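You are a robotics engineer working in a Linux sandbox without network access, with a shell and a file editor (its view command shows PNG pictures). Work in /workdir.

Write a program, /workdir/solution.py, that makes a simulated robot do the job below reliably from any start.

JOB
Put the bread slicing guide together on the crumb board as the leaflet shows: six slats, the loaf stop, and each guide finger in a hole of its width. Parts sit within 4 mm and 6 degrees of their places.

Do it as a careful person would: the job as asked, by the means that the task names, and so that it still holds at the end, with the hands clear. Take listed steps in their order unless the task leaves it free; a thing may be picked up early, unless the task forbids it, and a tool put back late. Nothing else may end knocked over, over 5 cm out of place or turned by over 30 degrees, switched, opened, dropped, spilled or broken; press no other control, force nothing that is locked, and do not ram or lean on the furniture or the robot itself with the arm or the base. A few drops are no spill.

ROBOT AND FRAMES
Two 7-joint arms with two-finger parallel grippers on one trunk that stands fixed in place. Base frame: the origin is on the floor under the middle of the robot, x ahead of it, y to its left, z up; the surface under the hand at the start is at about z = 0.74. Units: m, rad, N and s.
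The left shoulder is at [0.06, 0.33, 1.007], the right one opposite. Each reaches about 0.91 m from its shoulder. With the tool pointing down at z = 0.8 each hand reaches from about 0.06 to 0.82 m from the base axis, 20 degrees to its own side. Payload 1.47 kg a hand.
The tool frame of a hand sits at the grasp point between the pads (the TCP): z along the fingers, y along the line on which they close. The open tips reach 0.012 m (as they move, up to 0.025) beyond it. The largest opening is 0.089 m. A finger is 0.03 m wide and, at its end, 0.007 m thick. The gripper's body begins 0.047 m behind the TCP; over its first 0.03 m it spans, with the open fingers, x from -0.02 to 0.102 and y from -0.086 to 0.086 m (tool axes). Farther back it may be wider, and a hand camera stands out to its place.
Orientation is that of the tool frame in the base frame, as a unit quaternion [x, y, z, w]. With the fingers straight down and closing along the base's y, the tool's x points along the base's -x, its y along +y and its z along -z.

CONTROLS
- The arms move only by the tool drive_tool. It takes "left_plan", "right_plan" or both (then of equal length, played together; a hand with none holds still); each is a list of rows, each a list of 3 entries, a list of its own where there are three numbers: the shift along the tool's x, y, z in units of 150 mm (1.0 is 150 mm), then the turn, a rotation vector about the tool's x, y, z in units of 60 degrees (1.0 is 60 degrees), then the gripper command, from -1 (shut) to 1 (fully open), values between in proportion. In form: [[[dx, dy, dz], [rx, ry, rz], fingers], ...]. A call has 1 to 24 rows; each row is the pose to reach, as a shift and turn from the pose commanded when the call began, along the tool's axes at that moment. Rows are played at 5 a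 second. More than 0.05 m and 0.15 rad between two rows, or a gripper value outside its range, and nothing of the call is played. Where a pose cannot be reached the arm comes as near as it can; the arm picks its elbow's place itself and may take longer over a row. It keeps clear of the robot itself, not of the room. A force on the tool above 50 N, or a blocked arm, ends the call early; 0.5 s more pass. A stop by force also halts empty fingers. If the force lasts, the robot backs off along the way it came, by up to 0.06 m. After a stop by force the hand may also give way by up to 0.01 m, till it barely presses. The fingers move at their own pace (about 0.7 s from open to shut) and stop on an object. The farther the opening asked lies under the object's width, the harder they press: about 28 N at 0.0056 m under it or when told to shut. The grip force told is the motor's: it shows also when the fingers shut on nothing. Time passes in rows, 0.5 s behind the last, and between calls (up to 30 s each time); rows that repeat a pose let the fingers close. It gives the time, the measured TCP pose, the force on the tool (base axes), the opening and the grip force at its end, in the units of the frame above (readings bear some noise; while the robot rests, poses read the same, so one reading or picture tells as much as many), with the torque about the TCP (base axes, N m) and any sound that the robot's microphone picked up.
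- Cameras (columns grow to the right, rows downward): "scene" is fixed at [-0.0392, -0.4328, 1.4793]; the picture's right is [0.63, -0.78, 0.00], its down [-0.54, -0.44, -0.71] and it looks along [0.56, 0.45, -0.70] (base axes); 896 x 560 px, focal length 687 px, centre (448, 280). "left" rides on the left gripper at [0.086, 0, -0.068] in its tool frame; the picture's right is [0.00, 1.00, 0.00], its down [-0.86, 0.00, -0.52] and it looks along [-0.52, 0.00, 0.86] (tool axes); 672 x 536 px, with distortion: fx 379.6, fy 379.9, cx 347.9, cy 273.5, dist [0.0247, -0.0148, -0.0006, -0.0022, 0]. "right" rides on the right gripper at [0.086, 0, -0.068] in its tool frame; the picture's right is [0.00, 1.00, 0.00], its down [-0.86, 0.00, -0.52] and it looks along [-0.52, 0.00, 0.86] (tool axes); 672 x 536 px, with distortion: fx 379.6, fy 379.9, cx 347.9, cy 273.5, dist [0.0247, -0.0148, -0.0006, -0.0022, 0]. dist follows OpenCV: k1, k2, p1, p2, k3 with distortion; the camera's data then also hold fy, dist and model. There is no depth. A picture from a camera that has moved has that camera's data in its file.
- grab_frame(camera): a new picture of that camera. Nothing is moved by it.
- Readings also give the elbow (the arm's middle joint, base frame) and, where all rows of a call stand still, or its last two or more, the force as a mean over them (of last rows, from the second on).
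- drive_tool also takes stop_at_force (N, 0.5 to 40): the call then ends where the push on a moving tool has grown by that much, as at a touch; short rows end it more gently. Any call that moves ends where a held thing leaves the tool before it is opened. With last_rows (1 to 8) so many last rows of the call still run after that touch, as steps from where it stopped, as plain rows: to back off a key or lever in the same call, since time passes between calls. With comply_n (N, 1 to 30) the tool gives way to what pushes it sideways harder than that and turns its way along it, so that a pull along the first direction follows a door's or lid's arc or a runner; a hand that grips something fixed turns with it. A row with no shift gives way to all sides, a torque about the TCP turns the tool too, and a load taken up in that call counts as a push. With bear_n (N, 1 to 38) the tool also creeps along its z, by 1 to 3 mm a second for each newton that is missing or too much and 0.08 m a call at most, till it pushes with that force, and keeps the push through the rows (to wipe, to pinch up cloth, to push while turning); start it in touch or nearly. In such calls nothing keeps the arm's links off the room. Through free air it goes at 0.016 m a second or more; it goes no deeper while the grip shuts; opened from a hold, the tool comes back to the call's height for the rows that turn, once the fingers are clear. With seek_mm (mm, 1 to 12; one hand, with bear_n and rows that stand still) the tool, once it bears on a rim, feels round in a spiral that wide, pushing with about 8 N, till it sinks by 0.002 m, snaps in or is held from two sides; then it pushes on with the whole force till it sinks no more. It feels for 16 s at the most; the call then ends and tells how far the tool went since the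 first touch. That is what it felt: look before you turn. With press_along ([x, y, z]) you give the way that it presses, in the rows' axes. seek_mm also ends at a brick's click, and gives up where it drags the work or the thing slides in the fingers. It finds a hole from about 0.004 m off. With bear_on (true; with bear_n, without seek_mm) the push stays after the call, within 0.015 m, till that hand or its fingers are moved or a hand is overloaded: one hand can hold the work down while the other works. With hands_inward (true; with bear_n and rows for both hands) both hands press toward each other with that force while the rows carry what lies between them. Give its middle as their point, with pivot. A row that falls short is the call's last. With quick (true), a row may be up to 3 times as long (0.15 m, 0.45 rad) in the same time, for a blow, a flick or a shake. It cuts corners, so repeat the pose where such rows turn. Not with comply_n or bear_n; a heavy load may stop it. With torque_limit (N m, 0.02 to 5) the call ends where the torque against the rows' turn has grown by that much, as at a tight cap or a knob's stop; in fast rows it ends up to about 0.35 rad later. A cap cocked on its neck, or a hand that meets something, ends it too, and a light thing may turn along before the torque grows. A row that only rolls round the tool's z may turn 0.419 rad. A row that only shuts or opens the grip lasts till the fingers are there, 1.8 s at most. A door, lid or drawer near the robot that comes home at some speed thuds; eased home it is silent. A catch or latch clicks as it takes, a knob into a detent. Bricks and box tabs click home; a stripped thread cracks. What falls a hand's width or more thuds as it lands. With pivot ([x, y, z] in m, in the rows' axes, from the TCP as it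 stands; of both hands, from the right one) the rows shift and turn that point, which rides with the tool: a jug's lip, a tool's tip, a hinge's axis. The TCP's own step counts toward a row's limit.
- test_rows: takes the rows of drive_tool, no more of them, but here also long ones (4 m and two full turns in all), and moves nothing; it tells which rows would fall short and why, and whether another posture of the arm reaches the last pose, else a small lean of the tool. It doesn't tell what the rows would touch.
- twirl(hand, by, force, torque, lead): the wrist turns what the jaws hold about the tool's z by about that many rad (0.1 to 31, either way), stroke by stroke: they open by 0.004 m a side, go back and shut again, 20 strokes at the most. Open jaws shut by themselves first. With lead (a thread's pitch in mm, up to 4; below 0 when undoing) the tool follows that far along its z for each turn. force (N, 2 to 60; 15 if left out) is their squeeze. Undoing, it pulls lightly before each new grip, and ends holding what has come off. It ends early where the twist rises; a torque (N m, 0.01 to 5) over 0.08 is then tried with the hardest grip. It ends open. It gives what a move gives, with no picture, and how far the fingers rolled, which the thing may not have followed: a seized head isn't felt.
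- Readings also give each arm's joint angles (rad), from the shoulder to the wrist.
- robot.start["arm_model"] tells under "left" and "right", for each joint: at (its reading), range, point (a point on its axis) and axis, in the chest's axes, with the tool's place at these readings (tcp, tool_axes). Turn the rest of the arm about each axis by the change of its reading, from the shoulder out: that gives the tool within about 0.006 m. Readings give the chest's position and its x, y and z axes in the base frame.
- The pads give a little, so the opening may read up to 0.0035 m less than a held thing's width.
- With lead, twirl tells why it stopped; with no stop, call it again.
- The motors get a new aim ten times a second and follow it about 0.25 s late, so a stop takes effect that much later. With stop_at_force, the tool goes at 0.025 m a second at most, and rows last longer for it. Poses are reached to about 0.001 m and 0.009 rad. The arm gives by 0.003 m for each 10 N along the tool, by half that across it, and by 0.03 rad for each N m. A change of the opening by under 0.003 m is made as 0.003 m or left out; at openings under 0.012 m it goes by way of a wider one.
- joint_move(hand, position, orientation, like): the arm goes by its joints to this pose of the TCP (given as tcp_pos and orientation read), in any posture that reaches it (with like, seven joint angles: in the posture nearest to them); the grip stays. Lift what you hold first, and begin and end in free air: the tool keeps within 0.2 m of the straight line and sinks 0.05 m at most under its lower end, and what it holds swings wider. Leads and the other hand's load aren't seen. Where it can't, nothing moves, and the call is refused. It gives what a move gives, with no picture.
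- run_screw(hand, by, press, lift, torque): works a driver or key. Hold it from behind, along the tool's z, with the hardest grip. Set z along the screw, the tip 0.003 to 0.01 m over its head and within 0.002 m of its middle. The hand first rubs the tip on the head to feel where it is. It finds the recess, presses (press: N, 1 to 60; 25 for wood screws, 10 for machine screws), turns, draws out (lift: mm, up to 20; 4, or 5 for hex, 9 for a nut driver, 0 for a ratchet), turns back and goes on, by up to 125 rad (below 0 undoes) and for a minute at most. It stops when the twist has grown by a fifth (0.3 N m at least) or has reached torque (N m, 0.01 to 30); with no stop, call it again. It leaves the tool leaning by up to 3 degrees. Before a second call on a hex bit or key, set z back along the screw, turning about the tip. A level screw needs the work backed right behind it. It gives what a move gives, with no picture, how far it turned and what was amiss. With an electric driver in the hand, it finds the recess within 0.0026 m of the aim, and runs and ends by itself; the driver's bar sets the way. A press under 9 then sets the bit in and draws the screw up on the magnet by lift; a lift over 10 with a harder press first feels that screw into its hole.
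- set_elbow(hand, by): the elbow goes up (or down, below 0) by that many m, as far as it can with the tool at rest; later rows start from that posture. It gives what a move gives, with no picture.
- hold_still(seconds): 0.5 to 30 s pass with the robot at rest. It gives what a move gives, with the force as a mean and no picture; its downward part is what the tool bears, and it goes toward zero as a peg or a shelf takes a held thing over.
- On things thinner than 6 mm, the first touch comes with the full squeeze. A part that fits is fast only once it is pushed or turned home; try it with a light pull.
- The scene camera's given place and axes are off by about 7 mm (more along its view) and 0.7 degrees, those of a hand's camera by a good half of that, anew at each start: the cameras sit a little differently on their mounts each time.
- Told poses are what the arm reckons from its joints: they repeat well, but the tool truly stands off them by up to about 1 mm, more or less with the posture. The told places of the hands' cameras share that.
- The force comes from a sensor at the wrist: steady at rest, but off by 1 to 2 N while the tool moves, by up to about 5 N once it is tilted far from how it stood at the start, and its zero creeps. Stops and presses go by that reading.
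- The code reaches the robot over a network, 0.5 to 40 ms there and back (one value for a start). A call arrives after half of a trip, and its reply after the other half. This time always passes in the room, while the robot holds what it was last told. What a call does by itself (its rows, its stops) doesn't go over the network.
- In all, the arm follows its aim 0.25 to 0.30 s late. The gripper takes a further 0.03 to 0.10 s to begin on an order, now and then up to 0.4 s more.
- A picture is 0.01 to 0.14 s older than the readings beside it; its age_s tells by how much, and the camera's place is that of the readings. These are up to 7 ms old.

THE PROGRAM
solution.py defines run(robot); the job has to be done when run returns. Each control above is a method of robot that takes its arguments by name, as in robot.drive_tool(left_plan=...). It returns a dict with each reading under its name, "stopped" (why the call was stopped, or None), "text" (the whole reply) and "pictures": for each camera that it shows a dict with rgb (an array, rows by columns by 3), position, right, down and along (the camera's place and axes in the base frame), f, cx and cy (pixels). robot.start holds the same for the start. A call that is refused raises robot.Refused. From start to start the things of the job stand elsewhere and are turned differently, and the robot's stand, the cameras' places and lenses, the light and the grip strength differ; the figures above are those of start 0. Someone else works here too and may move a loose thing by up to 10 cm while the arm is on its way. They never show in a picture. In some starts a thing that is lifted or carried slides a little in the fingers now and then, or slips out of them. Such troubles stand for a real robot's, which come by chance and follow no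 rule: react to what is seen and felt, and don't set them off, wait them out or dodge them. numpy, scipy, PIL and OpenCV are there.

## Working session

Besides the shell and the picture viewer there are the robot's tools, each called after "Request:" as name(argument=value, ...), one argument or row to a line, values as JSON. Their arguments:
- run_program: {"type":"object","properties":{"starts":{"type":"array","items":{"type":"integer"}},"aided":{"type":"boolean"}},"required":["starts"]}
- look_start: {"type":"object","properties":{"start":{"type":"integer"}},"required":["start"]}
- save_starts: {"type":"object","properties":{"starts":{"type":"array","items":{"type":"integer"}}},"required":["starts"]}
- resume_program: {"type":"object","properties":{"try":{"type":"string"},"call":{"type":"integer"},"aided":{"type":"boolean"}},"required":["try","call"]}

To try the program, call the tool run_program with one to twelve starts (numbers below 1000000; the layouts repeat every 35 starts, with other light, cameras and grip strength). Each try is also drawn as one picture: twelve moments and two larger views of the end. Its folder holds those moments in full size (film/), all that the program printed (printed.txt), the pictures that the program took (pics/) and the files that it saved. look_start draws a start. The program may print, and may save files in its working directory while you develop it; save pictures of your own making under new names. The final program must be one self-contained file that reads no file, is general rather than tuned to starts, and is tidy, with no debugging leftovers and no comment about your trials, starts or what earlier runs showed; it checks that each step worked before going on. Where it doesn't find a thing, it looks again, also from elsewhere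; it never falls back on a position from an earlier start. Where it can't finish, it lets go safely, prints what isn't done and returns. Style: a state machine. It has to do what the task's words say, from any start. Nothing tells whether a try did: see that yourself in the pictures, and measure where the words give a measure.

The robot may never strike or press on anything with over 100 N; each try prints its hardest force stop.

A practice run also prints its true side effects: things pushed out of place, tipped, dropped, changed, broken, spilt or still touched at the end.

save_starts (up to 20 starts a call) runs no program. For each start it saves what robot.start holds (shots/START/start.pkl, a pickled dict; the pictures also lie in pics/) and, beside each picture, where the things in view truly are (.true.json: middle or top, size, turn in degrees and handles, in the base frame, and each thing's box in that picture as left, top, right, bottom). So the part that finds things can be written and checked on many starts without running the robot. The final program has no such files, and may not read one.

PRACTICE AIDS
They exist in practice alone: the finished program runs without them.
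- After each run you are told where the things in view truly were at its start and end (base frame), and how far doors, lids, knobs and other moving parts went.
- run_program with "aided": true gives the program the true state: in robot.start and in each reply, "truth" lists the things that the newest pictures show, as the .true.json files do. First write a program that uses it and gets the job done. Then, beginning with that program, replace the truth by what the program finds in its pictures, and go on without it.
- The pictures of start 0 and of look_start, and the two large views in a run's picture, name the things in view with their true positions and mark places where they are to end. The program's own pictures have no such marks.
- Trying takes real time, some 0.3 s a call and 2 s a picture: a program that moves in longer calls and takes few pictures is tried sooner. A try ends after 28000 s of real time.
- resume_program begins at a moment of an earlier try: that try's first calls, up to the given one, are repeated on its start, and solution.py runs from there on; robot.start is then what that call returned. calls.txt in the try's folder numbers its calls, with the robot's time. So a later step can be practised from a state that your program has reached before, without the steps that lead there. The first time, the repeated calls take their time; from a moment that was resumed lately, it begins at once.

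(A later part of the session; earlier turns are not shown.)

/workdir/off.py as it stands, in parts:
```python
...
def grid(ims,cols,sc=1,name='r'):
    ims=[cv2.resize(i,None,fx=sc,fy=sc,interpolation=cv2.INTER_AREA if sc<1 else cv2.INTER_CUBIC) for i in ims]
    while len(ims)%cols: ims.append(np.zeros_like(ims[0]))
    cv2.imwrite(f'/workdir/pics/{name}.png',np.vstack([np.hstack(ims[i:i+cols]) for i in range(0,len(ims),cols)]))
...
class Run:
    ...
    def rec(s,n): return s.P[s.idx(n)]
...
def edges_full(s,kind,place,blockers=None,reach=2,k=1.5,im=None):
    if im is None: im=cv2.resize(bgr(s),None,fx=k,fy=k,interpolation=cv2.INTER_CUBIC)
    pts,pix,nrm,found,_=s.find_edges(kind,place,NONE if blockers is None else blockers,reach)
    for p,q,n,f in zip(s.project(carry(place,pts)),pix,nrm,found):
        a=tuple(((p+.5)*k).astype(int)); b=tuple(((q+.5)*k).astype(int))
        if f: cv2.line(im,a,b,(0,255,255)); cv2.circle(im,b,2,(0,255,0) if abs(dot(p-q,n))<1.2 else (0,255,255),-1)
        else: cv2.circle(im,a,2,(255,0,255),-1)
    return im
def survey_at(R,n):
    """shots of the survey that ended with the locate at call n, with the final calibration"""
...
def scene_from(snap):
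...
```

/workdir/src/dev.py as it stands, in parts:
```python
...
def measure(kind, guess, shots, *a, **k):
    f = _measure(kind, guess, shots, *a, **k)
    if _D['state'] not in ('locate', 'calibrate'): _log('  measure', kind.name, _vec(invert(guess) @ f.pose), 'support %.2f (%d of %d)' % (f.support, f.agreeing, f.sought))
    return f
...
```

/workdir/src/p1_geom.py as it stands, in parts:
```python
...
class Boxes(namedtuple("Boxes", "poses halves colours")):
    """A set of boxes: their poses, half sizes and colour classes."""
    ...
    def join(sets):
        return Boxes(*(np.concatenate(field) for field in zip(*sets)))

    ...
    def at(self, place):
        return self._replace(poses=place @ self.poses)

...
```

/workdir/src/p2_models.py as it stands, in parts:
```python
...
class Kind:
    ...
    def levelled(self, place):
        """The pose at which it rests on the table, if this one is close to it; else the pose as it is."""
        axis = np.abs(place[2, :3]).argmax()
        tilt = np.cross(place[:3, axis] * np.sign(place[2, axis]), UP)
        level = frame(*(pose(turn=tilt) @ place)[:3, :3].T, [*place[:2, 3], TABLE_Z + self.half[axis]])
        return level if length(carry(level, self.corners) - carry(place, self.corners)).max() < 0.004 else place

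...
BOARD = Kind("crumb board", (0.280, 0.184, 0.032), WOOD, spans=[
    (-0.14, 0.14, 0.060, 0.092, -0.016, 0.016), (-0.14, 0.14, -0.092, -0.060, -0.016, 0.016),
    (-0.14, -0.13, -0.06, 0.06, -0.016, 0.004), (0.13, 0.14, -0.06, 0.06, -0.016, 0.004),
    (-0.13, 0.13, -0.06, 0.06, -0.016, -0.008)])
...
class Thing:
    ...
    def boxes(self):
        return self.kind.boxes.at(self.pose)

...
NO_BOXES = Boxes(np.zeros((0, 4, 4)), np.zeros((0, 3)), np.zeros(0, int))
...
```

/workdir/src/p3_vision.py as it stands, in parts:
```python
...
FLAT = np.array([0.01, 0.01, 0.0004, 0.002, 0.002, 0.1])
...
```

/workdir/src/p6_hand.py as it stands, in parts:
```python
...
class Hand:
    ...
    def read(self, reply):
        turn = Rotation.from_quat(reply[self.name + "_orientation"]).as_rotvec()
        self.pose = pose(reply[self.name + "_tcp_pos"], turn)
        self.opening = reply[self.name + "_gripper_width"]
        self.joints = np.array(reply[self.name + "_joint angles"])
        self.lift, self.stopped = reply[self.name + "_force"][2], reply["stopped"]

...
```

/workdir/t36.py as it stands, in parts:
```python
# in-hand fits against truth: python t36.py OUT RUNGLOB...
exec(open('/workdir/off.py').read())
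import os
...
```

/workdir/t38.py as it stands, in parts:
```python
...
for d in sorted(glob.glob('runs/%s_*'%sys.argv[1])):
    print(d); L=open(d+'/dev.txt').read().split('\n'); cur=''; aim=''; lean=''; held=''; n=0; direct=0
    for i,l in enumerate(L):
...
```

```bash
cd /workdir; grep "locate\|calibrate\|DEV DROP" runs/026_start106/dev.txt | cut -c1-150 | head -40; cat > t39.py <<'E'
exec(open('/workdir/off.py').read())
import re
R=Run('026_start106'); L=open(R.dir+'/dev.txt').read()
bad=[int(x) for x in re.findall(r'\[(\d+) \d+s\] locate RAISED',L)]
for n in bad[:13]:
    shots=survey_at(R,n); first=[p['n'] for p in R.P if p['n']<=n][-len(shots)]
    sc=scene_from(R.rec(first)['scene'])
    filled=[p.seat for p in sc.parts if p.seat in sc.seats]; seated=Boxes.join([NO_BOXES]+[s.kind.boxes.at(s.local) for s in filled])
    g=sc.board.pose
    for reaches in ((12,8,5),(5,3,2)): f=measure(BOARD,BOARD.levelled(g),shots,seated.at(g),reaches=reaches); g=f.pose
    per=[measure(BOARD,g,[s],seated.at(g),FLAT*1e-3,(2,)) for s in shots]
    print(n,len(filled),'%.2f'%f.support,(g-sc.board.pose)[:3,3]*1e3,' '.join('%s%d/%d'%(s.hand.name[0],p.agreeing,p.sought) for s,p in zip(shots,per)))
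    if n==bad[3]:
        order=np.argsort([p.agreeing-p.sought for p in per])[:6]
        grid([edges_full(shots[i],BOARD,g,seated.at(g),2,1) for i in order],3,0.9)
E
python t39.py
```

```text
[54 74s] calibrate (2.3) 
[54 74s] locate (14.2) board [643.34 172.25 754.89  -0.17   0.17 -85.88] parts 19 open 19 suspects [] loose []
[79 125s]   DEV DROP at [636.7  259.58 801.08]
[135 198s] locate RAISED Setback('the crumb board cannot be made out')
[185 263s] locate (15.4) board [643.41 172.35 755.25  -0.15   0.1  -85.85] parts 19 open 19 suspects [] loose ['slat [0.638, 0.26, 0.772] up[-0.29, 0.
[274 394s]   DEV DROP at [643.18 182.43 785.18]
[330 469s] locate RAISED Setback('the crumb board cannot be made out')
[380 534s] locate RAISED Setback('the crumb board cannot be made out')
[430 605s] locate (13.6) board [643.41 172.46 755.2   -0.04   0.14 -85.84] parts 19 open 16 suspects [] loose []
[453 647s]   DEV DROP at [492.81  30.99 800.87]
[509 721s] locate (11.1) board [643.34 172.35 755.46  -0.12   0.1  -85.87] parts 19 open 16 suspects [] loose []
[614 874s] locate (10.9) board [643.3  172.39 755.41  -0.14   0.1  -85.86] parts 19 open 15 suspects [] loose []
[769 1088s] locate (7.9) board [643.26 172.45 754.91  -0.14   0.25 -85.81] parts 19 open 13 suspects [] loose []
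[799 1134s]   DEV DROP at [634.9  291.26 819.65]
[855 1206s] locate RAISED Setback('the crumb board cannot be made out')
[905 1276s] locate (7.1) board [643.25 172.6  755.13  -0.17   0.16 -85.88] parts 19 open 12 suspects [] loose []
[1165 1609s] locate RAISED Setback('the crumb board cannot be made out')
[1215 1676s] locate RAISED Setback('the crumb board cannot be made out')
[1265 1746s] locate RAISED Setback('the crumb board cannot be made out')
[1315 1815s] locate (3.6) board [643.58 172.28 755.68  -0.09   0.02 -85.85] parts 19 open 6 suspects [] loose []
[1372 1891s]   DEV DROP at [521.64 180.95 927.47]
[1427 1967s] locate RAISED Setback('the crumb board cannot be made out')
[1477 2036s] locate RAISED Setback('the crumb board cannot be made out')
[1527 2106s] locate (8.0) board [643.59 172.38 755.6   -0.04   0.07 -85.86] parts 19 open 5 suspects [] loose ['wide guide finger [0.52, 0.245, 0.753]
[1584 2190s]   DEV DROP at [ 749.13 -193.4   850.59]
[1640 2267s] locate (3.6) board [643.25 172.52 755.28  -0.02   0.09 -85.85] parts 19 open 4 suspects [] loose []
[1829 2523s] locate RAISED Setback('the crumb board cannot be made out')
[1879 2588s] locate RAISED Setback('the crumb board cannot be made out')
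[1929 2656s] locate RAISED Setback('the crumb board cannot be made out')
[1979 2722s] locate RAISED Setback('the crumb board cannot be made out')
[2029 2788s] locate (3.6) board [643.1  172.34 755.21  -0.06   0.03 -85.79] parts 19 open 0 suspects [] loose []
135 0 0.67 [-0.3945 -0.2279  0.0414] l199/205 l184/185 l299/327 l259/322 r0/0 r0/0 r180/193 r132/132 l135/330 l323/330 l185/329 r146/330 r145/319 r52/321
330 2 0.67 [-0.4284 -0.1704 -0.4093] l222/222 l122/128 l317/318 l329/330 r0/0 r0/0 r140/150 r117/147 l124/325 l294/298 l233/330 r150/330 r80/326 r32/322
380 2 0.70 [-0.409  -0.3378 -0.205 ] l257/257 l210/210 l312/317 l314/326 r0/0 r0/0 r196/264 r105/106 l133/330 l329/330 l198/326 r157/330 r121/310 r64/317
855 6 0.65 [-0.2848 -0.2792 -0.2073] l187/218 l174/198 l314/322 l299/322 r0/0 r0/0 r170/216 r82/110 l123/330 l313/330 l209/326 r133/330 r110/312 r65/319
1165 13 0.67 [-0.3808  1.0278 -0.7252] l139/139 l32/37 l213/214 l248/250 r0/0 r0/0 r49/114 r109/137 l198/216 l211/212 l177/225 r80/220 r20/218 r29/250
1215 13 0.69 [-0.2485  0.8894 -1.0257] l196/196 l111/111 l217/217 l249/250 r0/0 r0/0 r180/187 r45/121 l103/224 l219/219 l198/223 r86/225 r67/201 r38/248
1265 13 0.65 [-0.0223  0.8313 -1.009 ] l175/175 l58/61 l211/210 l217/224 r0/0 r0/0 r134/142 r95/189 l128/225 l185/185 l140/228 r77/221 r58/205 r34/241
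1427 14 0.68 [-1.7969  0.3244 -0.1261] l161/163 l96/100 l189/189 l214/218 r0/0 r0/0 r95/166 r86/130 l107/163 l200/200 l131/205 r74/195 r69/200 r35/224
1477 14 0.64 [-1.5196  0.4248 -0.234 ] l144/144 l29/33 l195/195 l195/196 r0/0 r0/0 r93/93 r109/111 l135/181 l167/170 l19/212 r75/199 r51/193 r26/225
1829 19 0.67 [ 0.2171 -0.9868 -0.3577] l41/49 l26/32 l130/130 l126/131 r0/0 r0/0 r94/99 r33/44 l44/107 l130/130 l100/142 r42/124 r43/131 r26/131
1879 19 0.68 [ 0.109  -0.9509 -0.286 ] l81/83 l66/71 l129/129 l129/134 r0/0 r0/0 r109/124 r37/40 l37/107 l130/130 l101/143 r47/135 r34/122 r20/130
1929 19 0.66 [ 0.2508 -1.0448 -0.381 ] l81/81 l35/38 l126/126 l99/104 r0/0 r0/0 r94/95 r62/72 l74/133 l97/113 l66/139 r43/131 r33/115 r36/129
1979 19 0.69 [ 0.2205 -0.993   0.0793] l49/53 l52/55 l132/132 l113/127 r0/0 r0/0 r106/110 r41/43 l37/107 l131/131 l90/141 r45/133 r33/120 r63/130
```

View /workdir/pics/r.png

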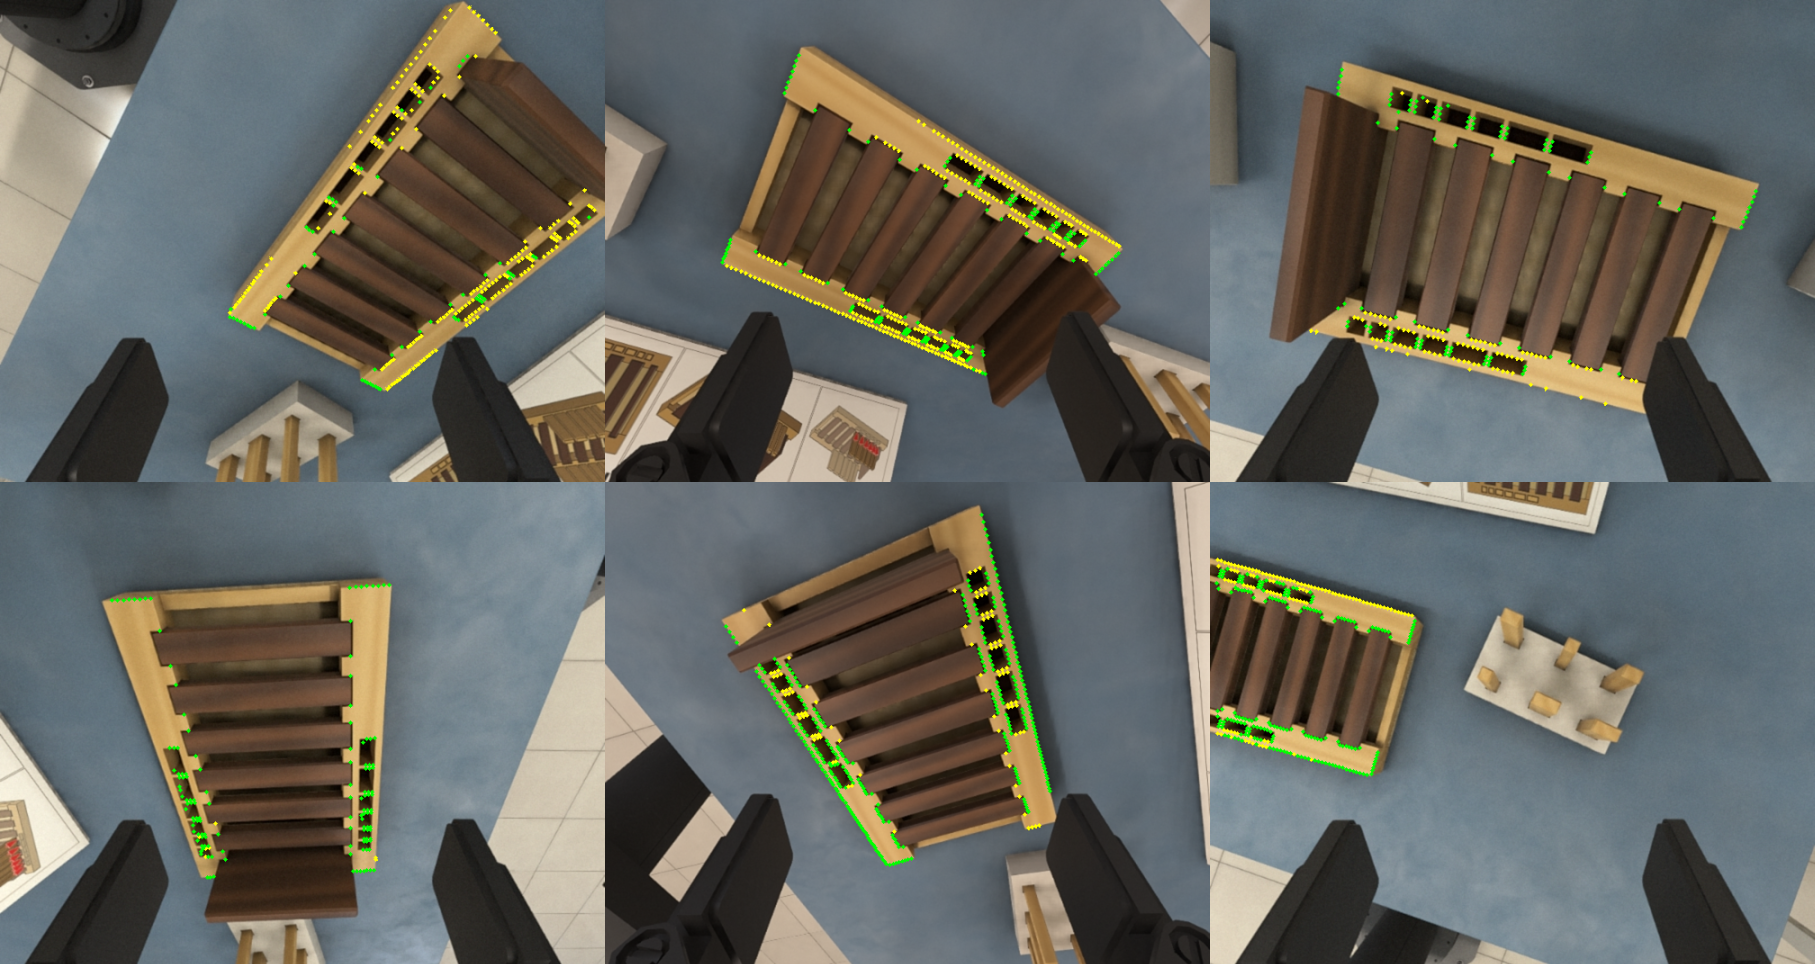

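```bash
cd /workdir && ls && wc -l src/*.py && cat t39.py && cat off.py
```

```text
a.pkl
a.txt
aim.py
b.pkl
b.txt
ba.py
bak
build.sh
cal0.pkl
cals.pkl
col.py
cols.npy
drop.py
e1.py
ed.py
exp1.py
exp2.py
explib.py
g.py
inhand.pkl
jams.py
leaflets.pkl
lf.py
mkresume.py
mock.py
mont.py
o0.txt
o1.txt
off.py
pics
resume.py
runs
seated.pkl
seated2.pkl
shots
show.sh
slides.py
solution.py
src
start0
summ.py
survey.py
t1.py
t10.py
t11.py
t12.py
t13.py
t14.py
t15.py
t16.py
t17.py
t18.py
t19.py
t2.py
t20.py
t21.py
t22.py
t23.py
t24.py
t25.py
t26.py
t27.py
t28.py
t29.py
t3.py
t30.py
t31.py
t32.py
t33.py
t34.py
t35.py
t36.py
t37.py
t38.py
t39.py
t4.py
t5.py
t6.py
t7.py
t8.py
t9.py
tri.py
vis0.py
x.py
   123 src/dev.py
    35 src/exp_survey.py
   150 src/p1_geom.py
   244 src/p2_models.py
   375 src/p3_vision.py
   221 src/p4_scene.py
   407 src/p5_plan.py
   200 src/p6_hand.py
   329 src/p7_job.py
  2084 total
exec(open('/workdir/off.py').read())
import re
R=Run('026_start106'); L=open(R.dir+'/dev.txt').read()
bad=[int(x) for x in re.findall(r'\[(\d+) \d+s\] locate RAISED',L)]
for n in bad[:13]:
    shots=survey_at(R,n); first=[p['n'] for p in R.P if p['n']<=n][-len(shots)]
    sc=scene_from(R.rec(first)['scene'])
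    filled=[p.seat for p in sc.parts if p.seat in sc.seats]; seated=Boxes.join([NO_BOXES]+[s.kind.boxes.at(s.local) for s in filled])
    g=sc.board.pose
    for reaches in ((12,8,5),(5,3,2)): f=measure(BOARD,BOARD.levelled(g),shots,seated.at(g),reaches=reaches); g=f.pose
    per=[measure(BOARD,g,[s],seated.at(g),FLAT*1e-3,(2,)) for s in shots]
    print(n,len(filled),'%.2f'%f.support,(g-sc.board.pose)[:3,3]*1e3,' '.join('%s%d/%d'%(s.hand.name[0],p.agreeing,p.sought) for s,p in zip(shots,per)))
    if n==bad[3]:
        order=np.argsort([p.agreeing-p.sought for p in per])[:6]
        grid([edges_full(shots[i],BOARD,g,seated.at(g),2,1) for i in order],3,0.9)
# offline harness (dev only)
import pickle,glob,json,sys,time
for _f in sorted(glob.glob('/workdir/src/p[0-9]*.py')): exec(compile(open(_f).read(),_f,'exec'))
np.set_printoptions(precision=4,suppress=True,linewidth=170)
class FakeRobot:
    class Refused(Exception): pass
    def __init__(s,n): s.start=pickle.load(open(f'/workdir/shots/{n%35}/start.pkl','rb'))
def load_survey(run):
    n=int(run.split('start')[-1]); r=FakeRobot(n)
    hands=[Hand(r,'left',1),Hand(r,'right',-1)]; shots=[]
    for name,op,P,*rest in pickle.load(open(f'/workdir/runs/{run}/survey.pkl','rb')):
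        h=hands[name=='right']; h.opening=op; shots.append(Shot(h,P,jaw_boxes(op).grown(.0012)))
    return n,hands,shots
def truth(n):
    th={}
    for c in ['scene','left','right']:
        for t in json.load(open(f'/workdir/shots/{n%35}/pics/000_{c}.true.json'))['things']: th[(t['name'],tuple(t['centre']))]=t
    return list(th.values())
PAL=np.array([(0,0,0),(200,120,60),(30,40,130),(60,200,240),(255,255,255),(80,80,80),(255,0,255)],np.uint8)
def grid(ims,cols,sc=1,name='r'):
    ims=[cv2.resize(i,None,fx=sc,fy=sc,interpolation=cv2.INTER_AREA if sc<1 else cv2.INTER_CUBIC) for i in ims]
    while len(ims)%cols: ims.append(np.zeros_like(ims[0]))
    cv2.imwrite(f'/workdir/pics/{name}.png',np.vstack([np.hstack(ims[i:i+cols]) for i in range(0,len(ims),cols)]))
def bgr(s): return s.image[...,::-1].astype(np.uint8).copy()
SIGNS=np.array(list(itertools.product((-1,1),repeat=3)))
def draw(im,s,kind,place,col=(0,0,255),k=1):
    c=carry(place,SIGNS*kind.half)
    if carry(invert(s.camera),c)[:,2].min()<.01: return
    for i in range(8):
        for j in range(i):
            if abs(SIGNS[i]-SIGNS[j]).sum()==2:
                p=(s.project(np.linspace(c[i],c[j],8))+.5)*k-.5
                cv2.polylines(im,[(p*8).astype(np.int32)],False,col,1,cv2.LINE_AA,3)
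def yaw_of(T): return np.degrees(np.arctan2(T[1,0],T[0,0]))
NONE=Boxes(np.zeros((0,4,4)),np.zeros((0,3)),np.zeros(0,int))
RUNS=['006_start1','006_start3']+[f'007_start{n}' for n in (5,6,11,14,16,19,26,29,33,23)]
def load_cal(run):
    n,hands,shots=load_survey(run); B,E=pickle.load(open('/workdir/cals.pkl','rb'))[run]
    for h,e in zip(hands,E): h.mount_error=e
    return n,hands,shots,B
def show_edges(s,kind,place,blockers=None,reach=2,k=4,W=640,H=480,centre=None):
    im=cv2.resize(bgr(s),None,fx=k,fy=k,interpolation=cv2.INTER_CUBIC)
    pts,pix,nrm,found,_=s.find_edges(kind,place,NONE if blockers is None else blockers,reach)
    for p,q,n,f in zip(s.project(carry(place,pts)),pix,nrm,found):
        a=tuple(((p+.5)*k).astype(int)); b=tuple(((q+.5)*k).astype(int))
        if f: cv2.line(im,a,b,(0,255,255)); cv2.circle(im,b,2,(0,255,0) if abs(dot(p-q,n))<1.2 else (0,255,255),-1)
        cv2.circle(im,a,1,(0,0,255) if f else (255,0,255),-1 if f else 2)
    u,v=np.clip(s.project(place[:3,3] if centre is None else centre),0,[671,535]); u,v=int(u*k),int(v*k)
    return np.pad(im,((H//2,H//2),(W//2,W//2),(0,0)))[v:v+H,u:u+W]
KN={'board slat':SLAT,'loaf stop':STOP,'narrow guide finger':NARROW,'medium guide finger':MEDIUM,'wide guide finger':WIDE,'crumb board':BOARD}
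def true_scene(n):
    r=FakeRobot(n); hands=[Hand(r,'left',1),Hand(r,'right',-1)]; hands[0].partner,hands[1].partner=hands[::-1]; sc=Scene(); T=truth(n)
    P=lambda t:pose(t['centre'],UP*np.radians(t['yaw']))
    sc.board.pose=[P(t) for t in T if t['name']=='crumb board'][0]
    sc.parts=[Thing(KN[t['name']],P(t)) for t in T if t['name'] in('board slat','loaf stop')]
    L=[t for t in T if 'narrow' in t['name'] and t['centre'][1]>0.05]; R=[t for t in T if 'finger' in t['name'] and t['centre'][1]<0.05]
    a=np.radians(L[0]['yaw']); c=np.mean([t['centre'] for t in L],0)-.06*np.array([np.cos(a),np.sin(a),0]); d=np.mean([t['centre'] for t in R],0)
    for c,a,kinds in((c,a,(WIDE,MEDIUM,MEDIUM,WIDE,NARROW,NARROW)),(d,np.radians(R[0]['yaw']),(NARROW,MEDIUM,WIDE,NARROW,WIDE,MEDIUM))):
        rack=Thing(RACK,pose([c[0],c[1],.754],UP*a)); sc.racks.append(rack)
        for (x,y),k in zip(RACK_HOLES,kinds):
            s=Seat(rack,k,pose((x,y,RACK_FLOOR))); sc.holes.append(s); sc.parts.append(Thing(k,s.pose,s))
    foot=pickle.load(open('/workdir/leaflets.pkl','rb')).get(n)
    if foot is None:
        front=max(carry(p.pose,p.kind.corners)[:,0].max() for p in sc.parts+sc.racks+[sc.board] if abs(p.position[1])<.27)
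        foot=pose((front+.115,0,.743))
    sc.fixtures=[Thing(LEAFLET_FOOT,foot),Thing(LEAFLET,foot@LEAFLET_ON_FOOT)]
    sc.chart=Chart.__new__(Chart); sc.chart.grid=np.stack(np.meshgrid(Chart.XS,Chart.YS,TABLE_Z,indexing='ij'),-1)[:,:,0]
    x0=min(carry(p.pose,p.kind.corners)[:,0].min() for p in sc.parts+[sc.board])-.02; g=sc.chart.grid
    sc.chart.table=((g[...,0]>x0)&(g[...,0]<x0+.72)&(abs(g[...,1])<.6)).astype(np.float32)
    return sc,hands

ALLK={k.name:k for k in (SLAT,STOP,NARROW,MEDIUM,WIDE,BOARD,RACK,LEAFLET,LEAFLET_FOOT)}
class Run:
    def __init__(s,run):
        s.dir=f'/workdir/runs/{run}'; s.n=int(run.split('start')[-1].split('_')[0])
        s.P=pickle.load(open(s.dir+'/pics.pkl','rb'))
        s.files=sorted((f for f in glob.glob(s.dir+'/pics/*.png') if '/000_' not in f and 'scene' not in f),key=lambda f:int(f.split('/')[-1].split('_')[0]))[-len(s.P):]
        r=FakeRobot(s.n); s.hands=[Hand(r,'left',1),Hand(r,'right',-1)]
    def idx(s,n): return [i for i,p in enumerate(s.P) if p['n']==n][0]
    def between(s,a,b): return [s.shot(p['n']) for p in s.P if a<=p['n']<=b]
    def rec(s,n): return s.P[s.idx(n)]
    def shot(s,n):
        i=s.idx(n); p=s.P[i]; pic=json.load(open(s.files[i][:-3]+'json')); pic={k:np.array(v) if isinstance(v,list) else v for k,v in pic.items()}
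        pic['rgb']=cv2.imread(s.files[i])[...,::-1]
        h=s.hands[p['hand']=='right']; h.told_mount=p['told_mount']; h.mount_error=p['mount_error']; h.opening=p['opening']; h.table_tint=p['tint']; h.table_light=p['light']
        return Shot(h,pic,Boxes(*p['hidden']))
    def scene(s,n):
        sc=Scene()
        for name,T,step in s.rec(n)['scene']:
            k=ALLK[name]
            if k is BOARD: sc.board.pose=T
            elif k is RACK: sc.racks.append(Thing(k,T))
            elif k in PARTS:
                seat=min((q for q in sc.seats if q.kind is k),key=lambda q:length(q.pose[:3,3]-T[:3,3])) if step else None
                sc.parts.append(Thing(k,T,seat))
            else: sc.fixtures.append(Thing(k,T))
        return sc
def edges_full(s,kind,place,blockers=None,reach=2,k=1.5,im=None):
    if im is None: im=cv2.resize(bgr(s),None,fx=k,fy=k,interpolation=cv2.INTER_CUBIC)
    pts,pix,nrm,found,_=s.find_edges(kind,place,NONE if blockers is None else blockers,reach)
    for p,q,n,f in zip(s.project(carry(place,pts)),pix,nrm,found):
        a=tuple(((p+.5)*k).astype(int)); b=tuple(((q+.5)*k).astype(int))
        if f: cv2.line(im,a,b,(0,255,255)); cv2.circle(im,b,2,(0,255,0) if abs(dot(p-q,n))<1.2 else (0,255,255),-1)
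        else: cv2.circle(im,a,2,(255,0,255),-1)
    return im
def survey_at(R,n):
    """shots of the survey that ended with the locate at call n, with the final calibration"""
    i=max(k for k,p in enumerate(R.P) if p['n']<=n); j=i
    while j>0 and R.P[j-1]['state'] in('survey','look_closely') and not (R.P[j]['state']=='survey' and R.P[j-1]['state']=='look_closely'): j-=1
    shots=[R.shot(p['n']) for p in R.P[j:i+1]]
    for h in R.hands:
        c=[p for p in R.P[i+1:] if p['hand']==h.name and abs(p['mount_error']-np.eye(4)).max()>0]
        if c: h.mount_error=c[0]['mount_error']
    for s in shots: s.classify()
    return shots
def scene_from(snap):
    sc=Scene()
    for name,T,step in snap:
        k=ALLK[name]
        if k is BOARD: sc.board.pose=T
        elif k is RACK: sc.racks.append(Thing(k,T)); sc.holes+=[Seat(sc.racks[-1],NARROW,pose((x,y,RACK_FLOOR))) for x,y in RACK_HOLES]
        elif k in PARTS:
            seat=None
            if step is not None:
                seat=min((q for q in (sc.seats if step else sc.holes)),key=lambda q:length(q.pose[:3,3]-T[:3,3]))
                if not step: seat=Seat(seat.holder,k,seat.floor)
            sc.parts.append(Thing(k,T,seat))
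        else: sc.fixtures.append(Thing(k,T))
    return sc
def located(R,n): return scene_from(pickle.load(open(R.dir+'/scene%d.pkl'%n,'rb')))
def crop(s,kind,place,blockers=None,reach=3,k=3,W=300,H=300):
    im=edges_full(s,kind,place,blockers,reach,k); u,v=((np.clip(s.project(place[:3,3]),0,[671,535])+.5)*k).astype(int)
    return np.pad(im,((H//2,H//2),(W//2,W//2),(0,0)))[v:v+H,u:u+W]
def in_view(s,p): u=s.project(p); return (u>0).all() and (u<[672,536]).all()
```

```bash
cd /workdir && cat src/p4*.py
```

```text
# ---------------------------------------------------------------- what stands where

class Setback(Exception):
    """A step did not go as planned."""


ALL_YAWS = np.radians(np.arange(0, 180, 4))
IN_SEAT = np.array([0.0005, 0.0005, 0.0003, 0.003, 0.003, 0.01])
PERCHED = np.array([0.0006, 0.0006, 0.005, 0.05, 0.005, 0.01])
PERCHED_FINGER = np.array([0.0006, 0.0006, 0.005, 0.005, 0.005, 0.01])
AT_REST = np.array([0.001, 0.001, 0.003, 0.01, 0.01, 0.02])


class Scene:
    """All that is known of the things on the table."""

    def __init__(self):
        self.board = Thing(BOARD, np.eye(4))
        self.seats = board_seats(self.board)
        self.fixtures, self.racks, self.holes, self.parts = [], [], [], []
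        self.chart, self.suspects = None, []

    def boxes(self, *left_out):
        things = [self.board] + self.fixtures + self.racks + self.parts
        return Boxes.join([NO_BOXES] + [thing.boxes for thing in things if thing not in left_out])

    def obstacles(self, hand, *left_out):
        """What a hand has to keep clear of, while the other one waits at home."""
        waiting = [PALM.grown(0.04).at(hand.partner.home), SHOULDER.at(pose(hand.partner.shoulder))]
        return Boxes.join([self.boxes(*left_out), TABLE.boxes] + waiting)

    def is_empty(self, seat):
        return all(part.seat is None or length(part.seat.pose[:2, 3] - seat.pose[:2, 3]) > 0.005 for part in self.parts)

    def open_seats(self):
        return list(filter(self.is_empty, self.seats))

    def due_step(self):
        """The leaflet's first unfinished step."""
        return min((seat.step for seat in self.open_seats()), default=None)

    def due_seats(self):
        """The open seats of the step that is due. A row of fingers grows without gaps."""
        open_seats, step = self.open_seats(), self.due_step()
        row = [seat for seat in self.seats if seat.step == step]
        taken = [index for index, seat in enumerate(row) if seat not in open_seats]
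        return [seat for index, seat in enumerate(row) if seat in open_seats and (
            seat.kind not in FINGERS or not taken or index - 1 in taken or index + 1 in taken)]

    def spare_parts(self):
        return [part for part in self.parts if part.seat not in self.seats]

    def strays(self):
        """Loose parts that do not rest squarely on the table, or lie where they could get hemmed in."""
        return [part for part in self.parts if part.seat is None
                and (not part.kind.on_table(part.pose) or self.is_cramped(part.kind, part.pose))]

    def is_cramped(self, kind, place):
        """Whether a finger lies so near the board that the growing rows may keep the hands from it."""
        return kind in FINGERS and abs(place[2, 2]) < 0.5 and self.board.boxes.gaps(place, kind.half, enough=1.0) < 0.07

    def missing(self):
        return [kind for kind, count in PARTS.items() if sum(part.kind is kind for part in self.parts) < count]

    def move(self, thing, place):
        """Takes note of a thing's pose; what sits in it goes along."""
        for part in self.parts:
            if part.seat and part.seat.holder is thing:
                part.pose = place @ invert(thing.pose) @ part.pose
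        thing.pose = place

    def update(self, thing, shots, spread=FLAT, extra=NO_BOXES):
        """Measures a thing again near where it was, and takes note if most edges in view agree. Gives the fit."""
        guess, blockers = thing.kind.levelled(thing.pose), Boxes.join([self.boxes(thing), extra])
        fits = [measure(thing.kind, guess, shots, blockers, spread, reaches) for reaches in ((4, 3, 2), (8, 5, 3, 2))]
        fit = max(fits, key=lambda fit: fit.support)
        if fit.share > 0.66:
            self.move(thing, fit.pose)
        return fit

    def shows(self, part, shots, share=0.6):
        """Whether the pictures show a part's colour where it should be."""
        blockers = self.boxes(part)
        return min(shot.agreement(part.kind, part.pose, blockers) for shot in shots) > share

    def review(self, shots):
        """Checks all that is known against new pictures, forgets what is not there, and looks for what is missing."""
        self.chart, self.suspects = Chart(shots), []
        self.find_board(shots)
        self.parts = [part for part in self.parts if part.seat]
        free = self.chart.outside(self.board.pose, BOARD.half)
        free &= self.find_leaflet(free)
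        self.find_racks(shots, free)
        self.parts = [part for part in self.parts if part.seat.holder in [self.board] + self.racks]
        self.parts = [part for part in self.parts if self.is_seated(part, shots)]
        self.find_in_racks(shots)
        if self.missing():
            space = Space(self.chart)
            for colour in (BROWN, WOOD):
                self.find_loose(colour, space, shots)
            self.find_covered(shots)

    # ---- board, leaflet and racks

    @staticmethod
    def board_guesses(chart):
        """Rough poses of the board, with either end ahead."""
        stance, half = BOARD.resting()
        top = 2 * half[2]
        for spot in chart.scan(half, chart.share(top, (WOOD, BROWN), (BLUE,)), chart.empty(top), ALL_YAWS):
            return [spot @ stance @ pose(turn=UP * yaw) for yaw in (0, np.pi)]
        raise Setback("the crumb board is not to be seen")

    def find_board(self, shots):
        filled = [part.seat for part in self.parts if part.seat in self.seats]
        seated = Boxes.join([NO_BOXES] + [seat.kind.boxes.at(seat.local) for seat in filled])
        fits = []
        for guess in [self.board.pose] + self.board_guesses(self.chart):
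            for reaches in ((12, 8, 5), (5, 3, 2)):
                fit = measure(BOARD, BOARD.levelled(guess), shots, seated.at(guess), reaches=reaches)
                guess = fit.pose
            fits.append(fit)
            if fit.support > 0.85:
                break
        best = max(fits, key=lambda fit: fit.support)
        if best.support < 0.7:
            raise Setback("the crumb board cannot be made out")
        self.move(self.board, best.pose)

    def find_leaflet(self, free):
        """Finds the leaflet by the front of its foot; gives the cells that it leaves free."""
        chart, half = self.chart, LEAFLET_FOOT.half
        front = half * [0.5, 1, 1]
        solid = chart.near_table * free * (1 - chart.bare(0)) * np.minimum(chart.count(0, PALE, WOOD, BROWN) + 0.9, 1)
        spots = chart.scan(front, solid, chart.bare(0), np.radians(np.arange(-30, 31, 2)), band=0.02, strictness=4)
        for spot in itertools.islice(spots, 1):
            foot = spot @ pose(half - front)
            self.fixtures = [Thing(LEAFLET_FOOT, foot), Thing(LEAFLET, foot @ LEAFLET_ON_FOOT)]
        if not self.fixtures:
            raise Setback("the leaflet is not to be seen")
        return chart.outside(self.fixtures[0].pose @ pose((half[0], 0, 0)), half * [2, 1, 1])

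    def find_racks(self, shots, free):
        chart, (stance, half) = self.chart, RACK.resting()
        self.racks = [rack for rack in self.racks if self.update(rack, shots).support > 0.66]
        self.holes = [hole for hole in self.holes if hole.holder in self.racks]
        for rack in self.racks:
            free = free & chart.outside(rack.pose, half + 0.01)
        inside = free * chart.share(2 * half[2], (PALE,), (BLUE,))
        for spot in itertools.islice(chart.scan(half, inside, chart.empty(2 * half[2]), ALL_YAWS), 4):
            fit = measure(RACK, spot @ stance, shots, self.boxes())
            if fit.support > 0.6:
                self.racks.append(Thing(RACK, fit.pose))
                self.holes += [Seat(self.racks[-1], NARROW, pose((x, y, RACK_FLOOR))) for x, y in RACK_HOLES]

    # ---- parts

    def is_seated(self, part, shots):
        """Checks that a part sits in its seat, and not higher up; by colour where its edges are faint."""
        place, spread = part.seat.pose, PERCHED_FINGER if part.kind in FINGERS else PERCHED
        fit = measure(part.kind, place, shots, self.boxes(part), spread, (12, 8, 5, 3, 2), place)
        if fit.support > 0.45:
            part.pose = fit.pose
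        likely = fit.support > 0.45 or fit.sought < ENOUGH_EDGES
        return part.seat.holds(part) and (fit.support > 0.66 or likely and self.shows(part, shots))

    def find_covered(self, shots):
        """Looks in the board's seats for missing parts, now that it is known what lies over them."""
        for seat in self.open_seats():
            part = Thing(seat.kind, seat.pose, seat)
            if seat.kind in self.missing() and self.is_seated(part, shots):
                self.parts.append(part)

    def find_in_racks(self, shots):
        """Looks for fingers that stand in the racks, and tells their widths apart by their edges."""
        blockers = self.boxes()
        holes = [hole for hole in filter(self.is_empty, self.holes)
                 if min(shot.agreement(NARROW, hole.pose, blockers) for shot in shots) > 0.6]
        for hole in holes:
            others = Boxes.join([blockers] + [NARROW.boxes.at(other.pose) for other in holes if other is not hole])
            fits = {kind: measure(kind, hole.pose, shots, others, IN_SEAT, (3, 2)) for kind in FINGERS}
            kind = max(FINGERS, key=lambda kind: fits[kind].support)
            if fits[kind].support > 0.6 and kind in self.missing():
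                self.parts.append(Thing(kind, fits[kind].pose, Seat(hole.holder, kind, hole.floor)))

    def find_loose(self, colour, space, shots):
        """Looks for the missing parts of one colour, however they lie. Notes spots that need a closer look."""
        changed, doubts = True, 0
        while doubts < 3 and any(kind.colour == colour for kind in self.missing()):
            if changed:
                space.trace(colour, self.boxes())
            results = []
            for level in (True, False):
                if all(support < 0.85 for support, _ in results):
                    guesses = [(kind, space.search(kind, level)) for kind in self.missing() if kind.colour == colour]
                    results += [self.try_part(kind, guess, shots) for kind, guess in guesses if guess is not None]
            if not results:
                return
            support, part = max(results, key=lambda result: result[0])
            changed = support > 0.6
            if changed:
                seated = [Thing(seat.kind, seat.pose, seat) for seat in self.open_seats() if seat.holds(part, laxity=3)]
                self.parts.append(next((other for other in seated if self.is_seated(other, shots)), part))
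            else:
                self.suspects.append(part.position)
                space.rule_out(part.kind, part.pose)
                doubts += 1

    def try_part(self, kind, guess, shots):
        """The part that fits the pictures best near a guess, with its support; none if it would float or not show."""
        blockers, results = self.boxes(), [(0.0, Thing(kind, guess))]
        for start in [guess, *kind.rolled(guess)]:
            fit = measure(kind, start, shots, blockers, FREE, (10, 6, 4, 3, 2))
            if kind.on_table(kind.levelled(fit.pose)):
                fit = measure(kind, kind.levelled(fit.pose), shots, blockers, FLAT, (4, 2))
            part = Thing(kind, fit.pose)
            if (kind.on_table(fit.pose) or blockers.gaps(fit.pose, kind.half) < 0.004) and self.shows(part, shots):
                results.append((fit.support, part))
        return max(results, key=lambda result: result[0])
```

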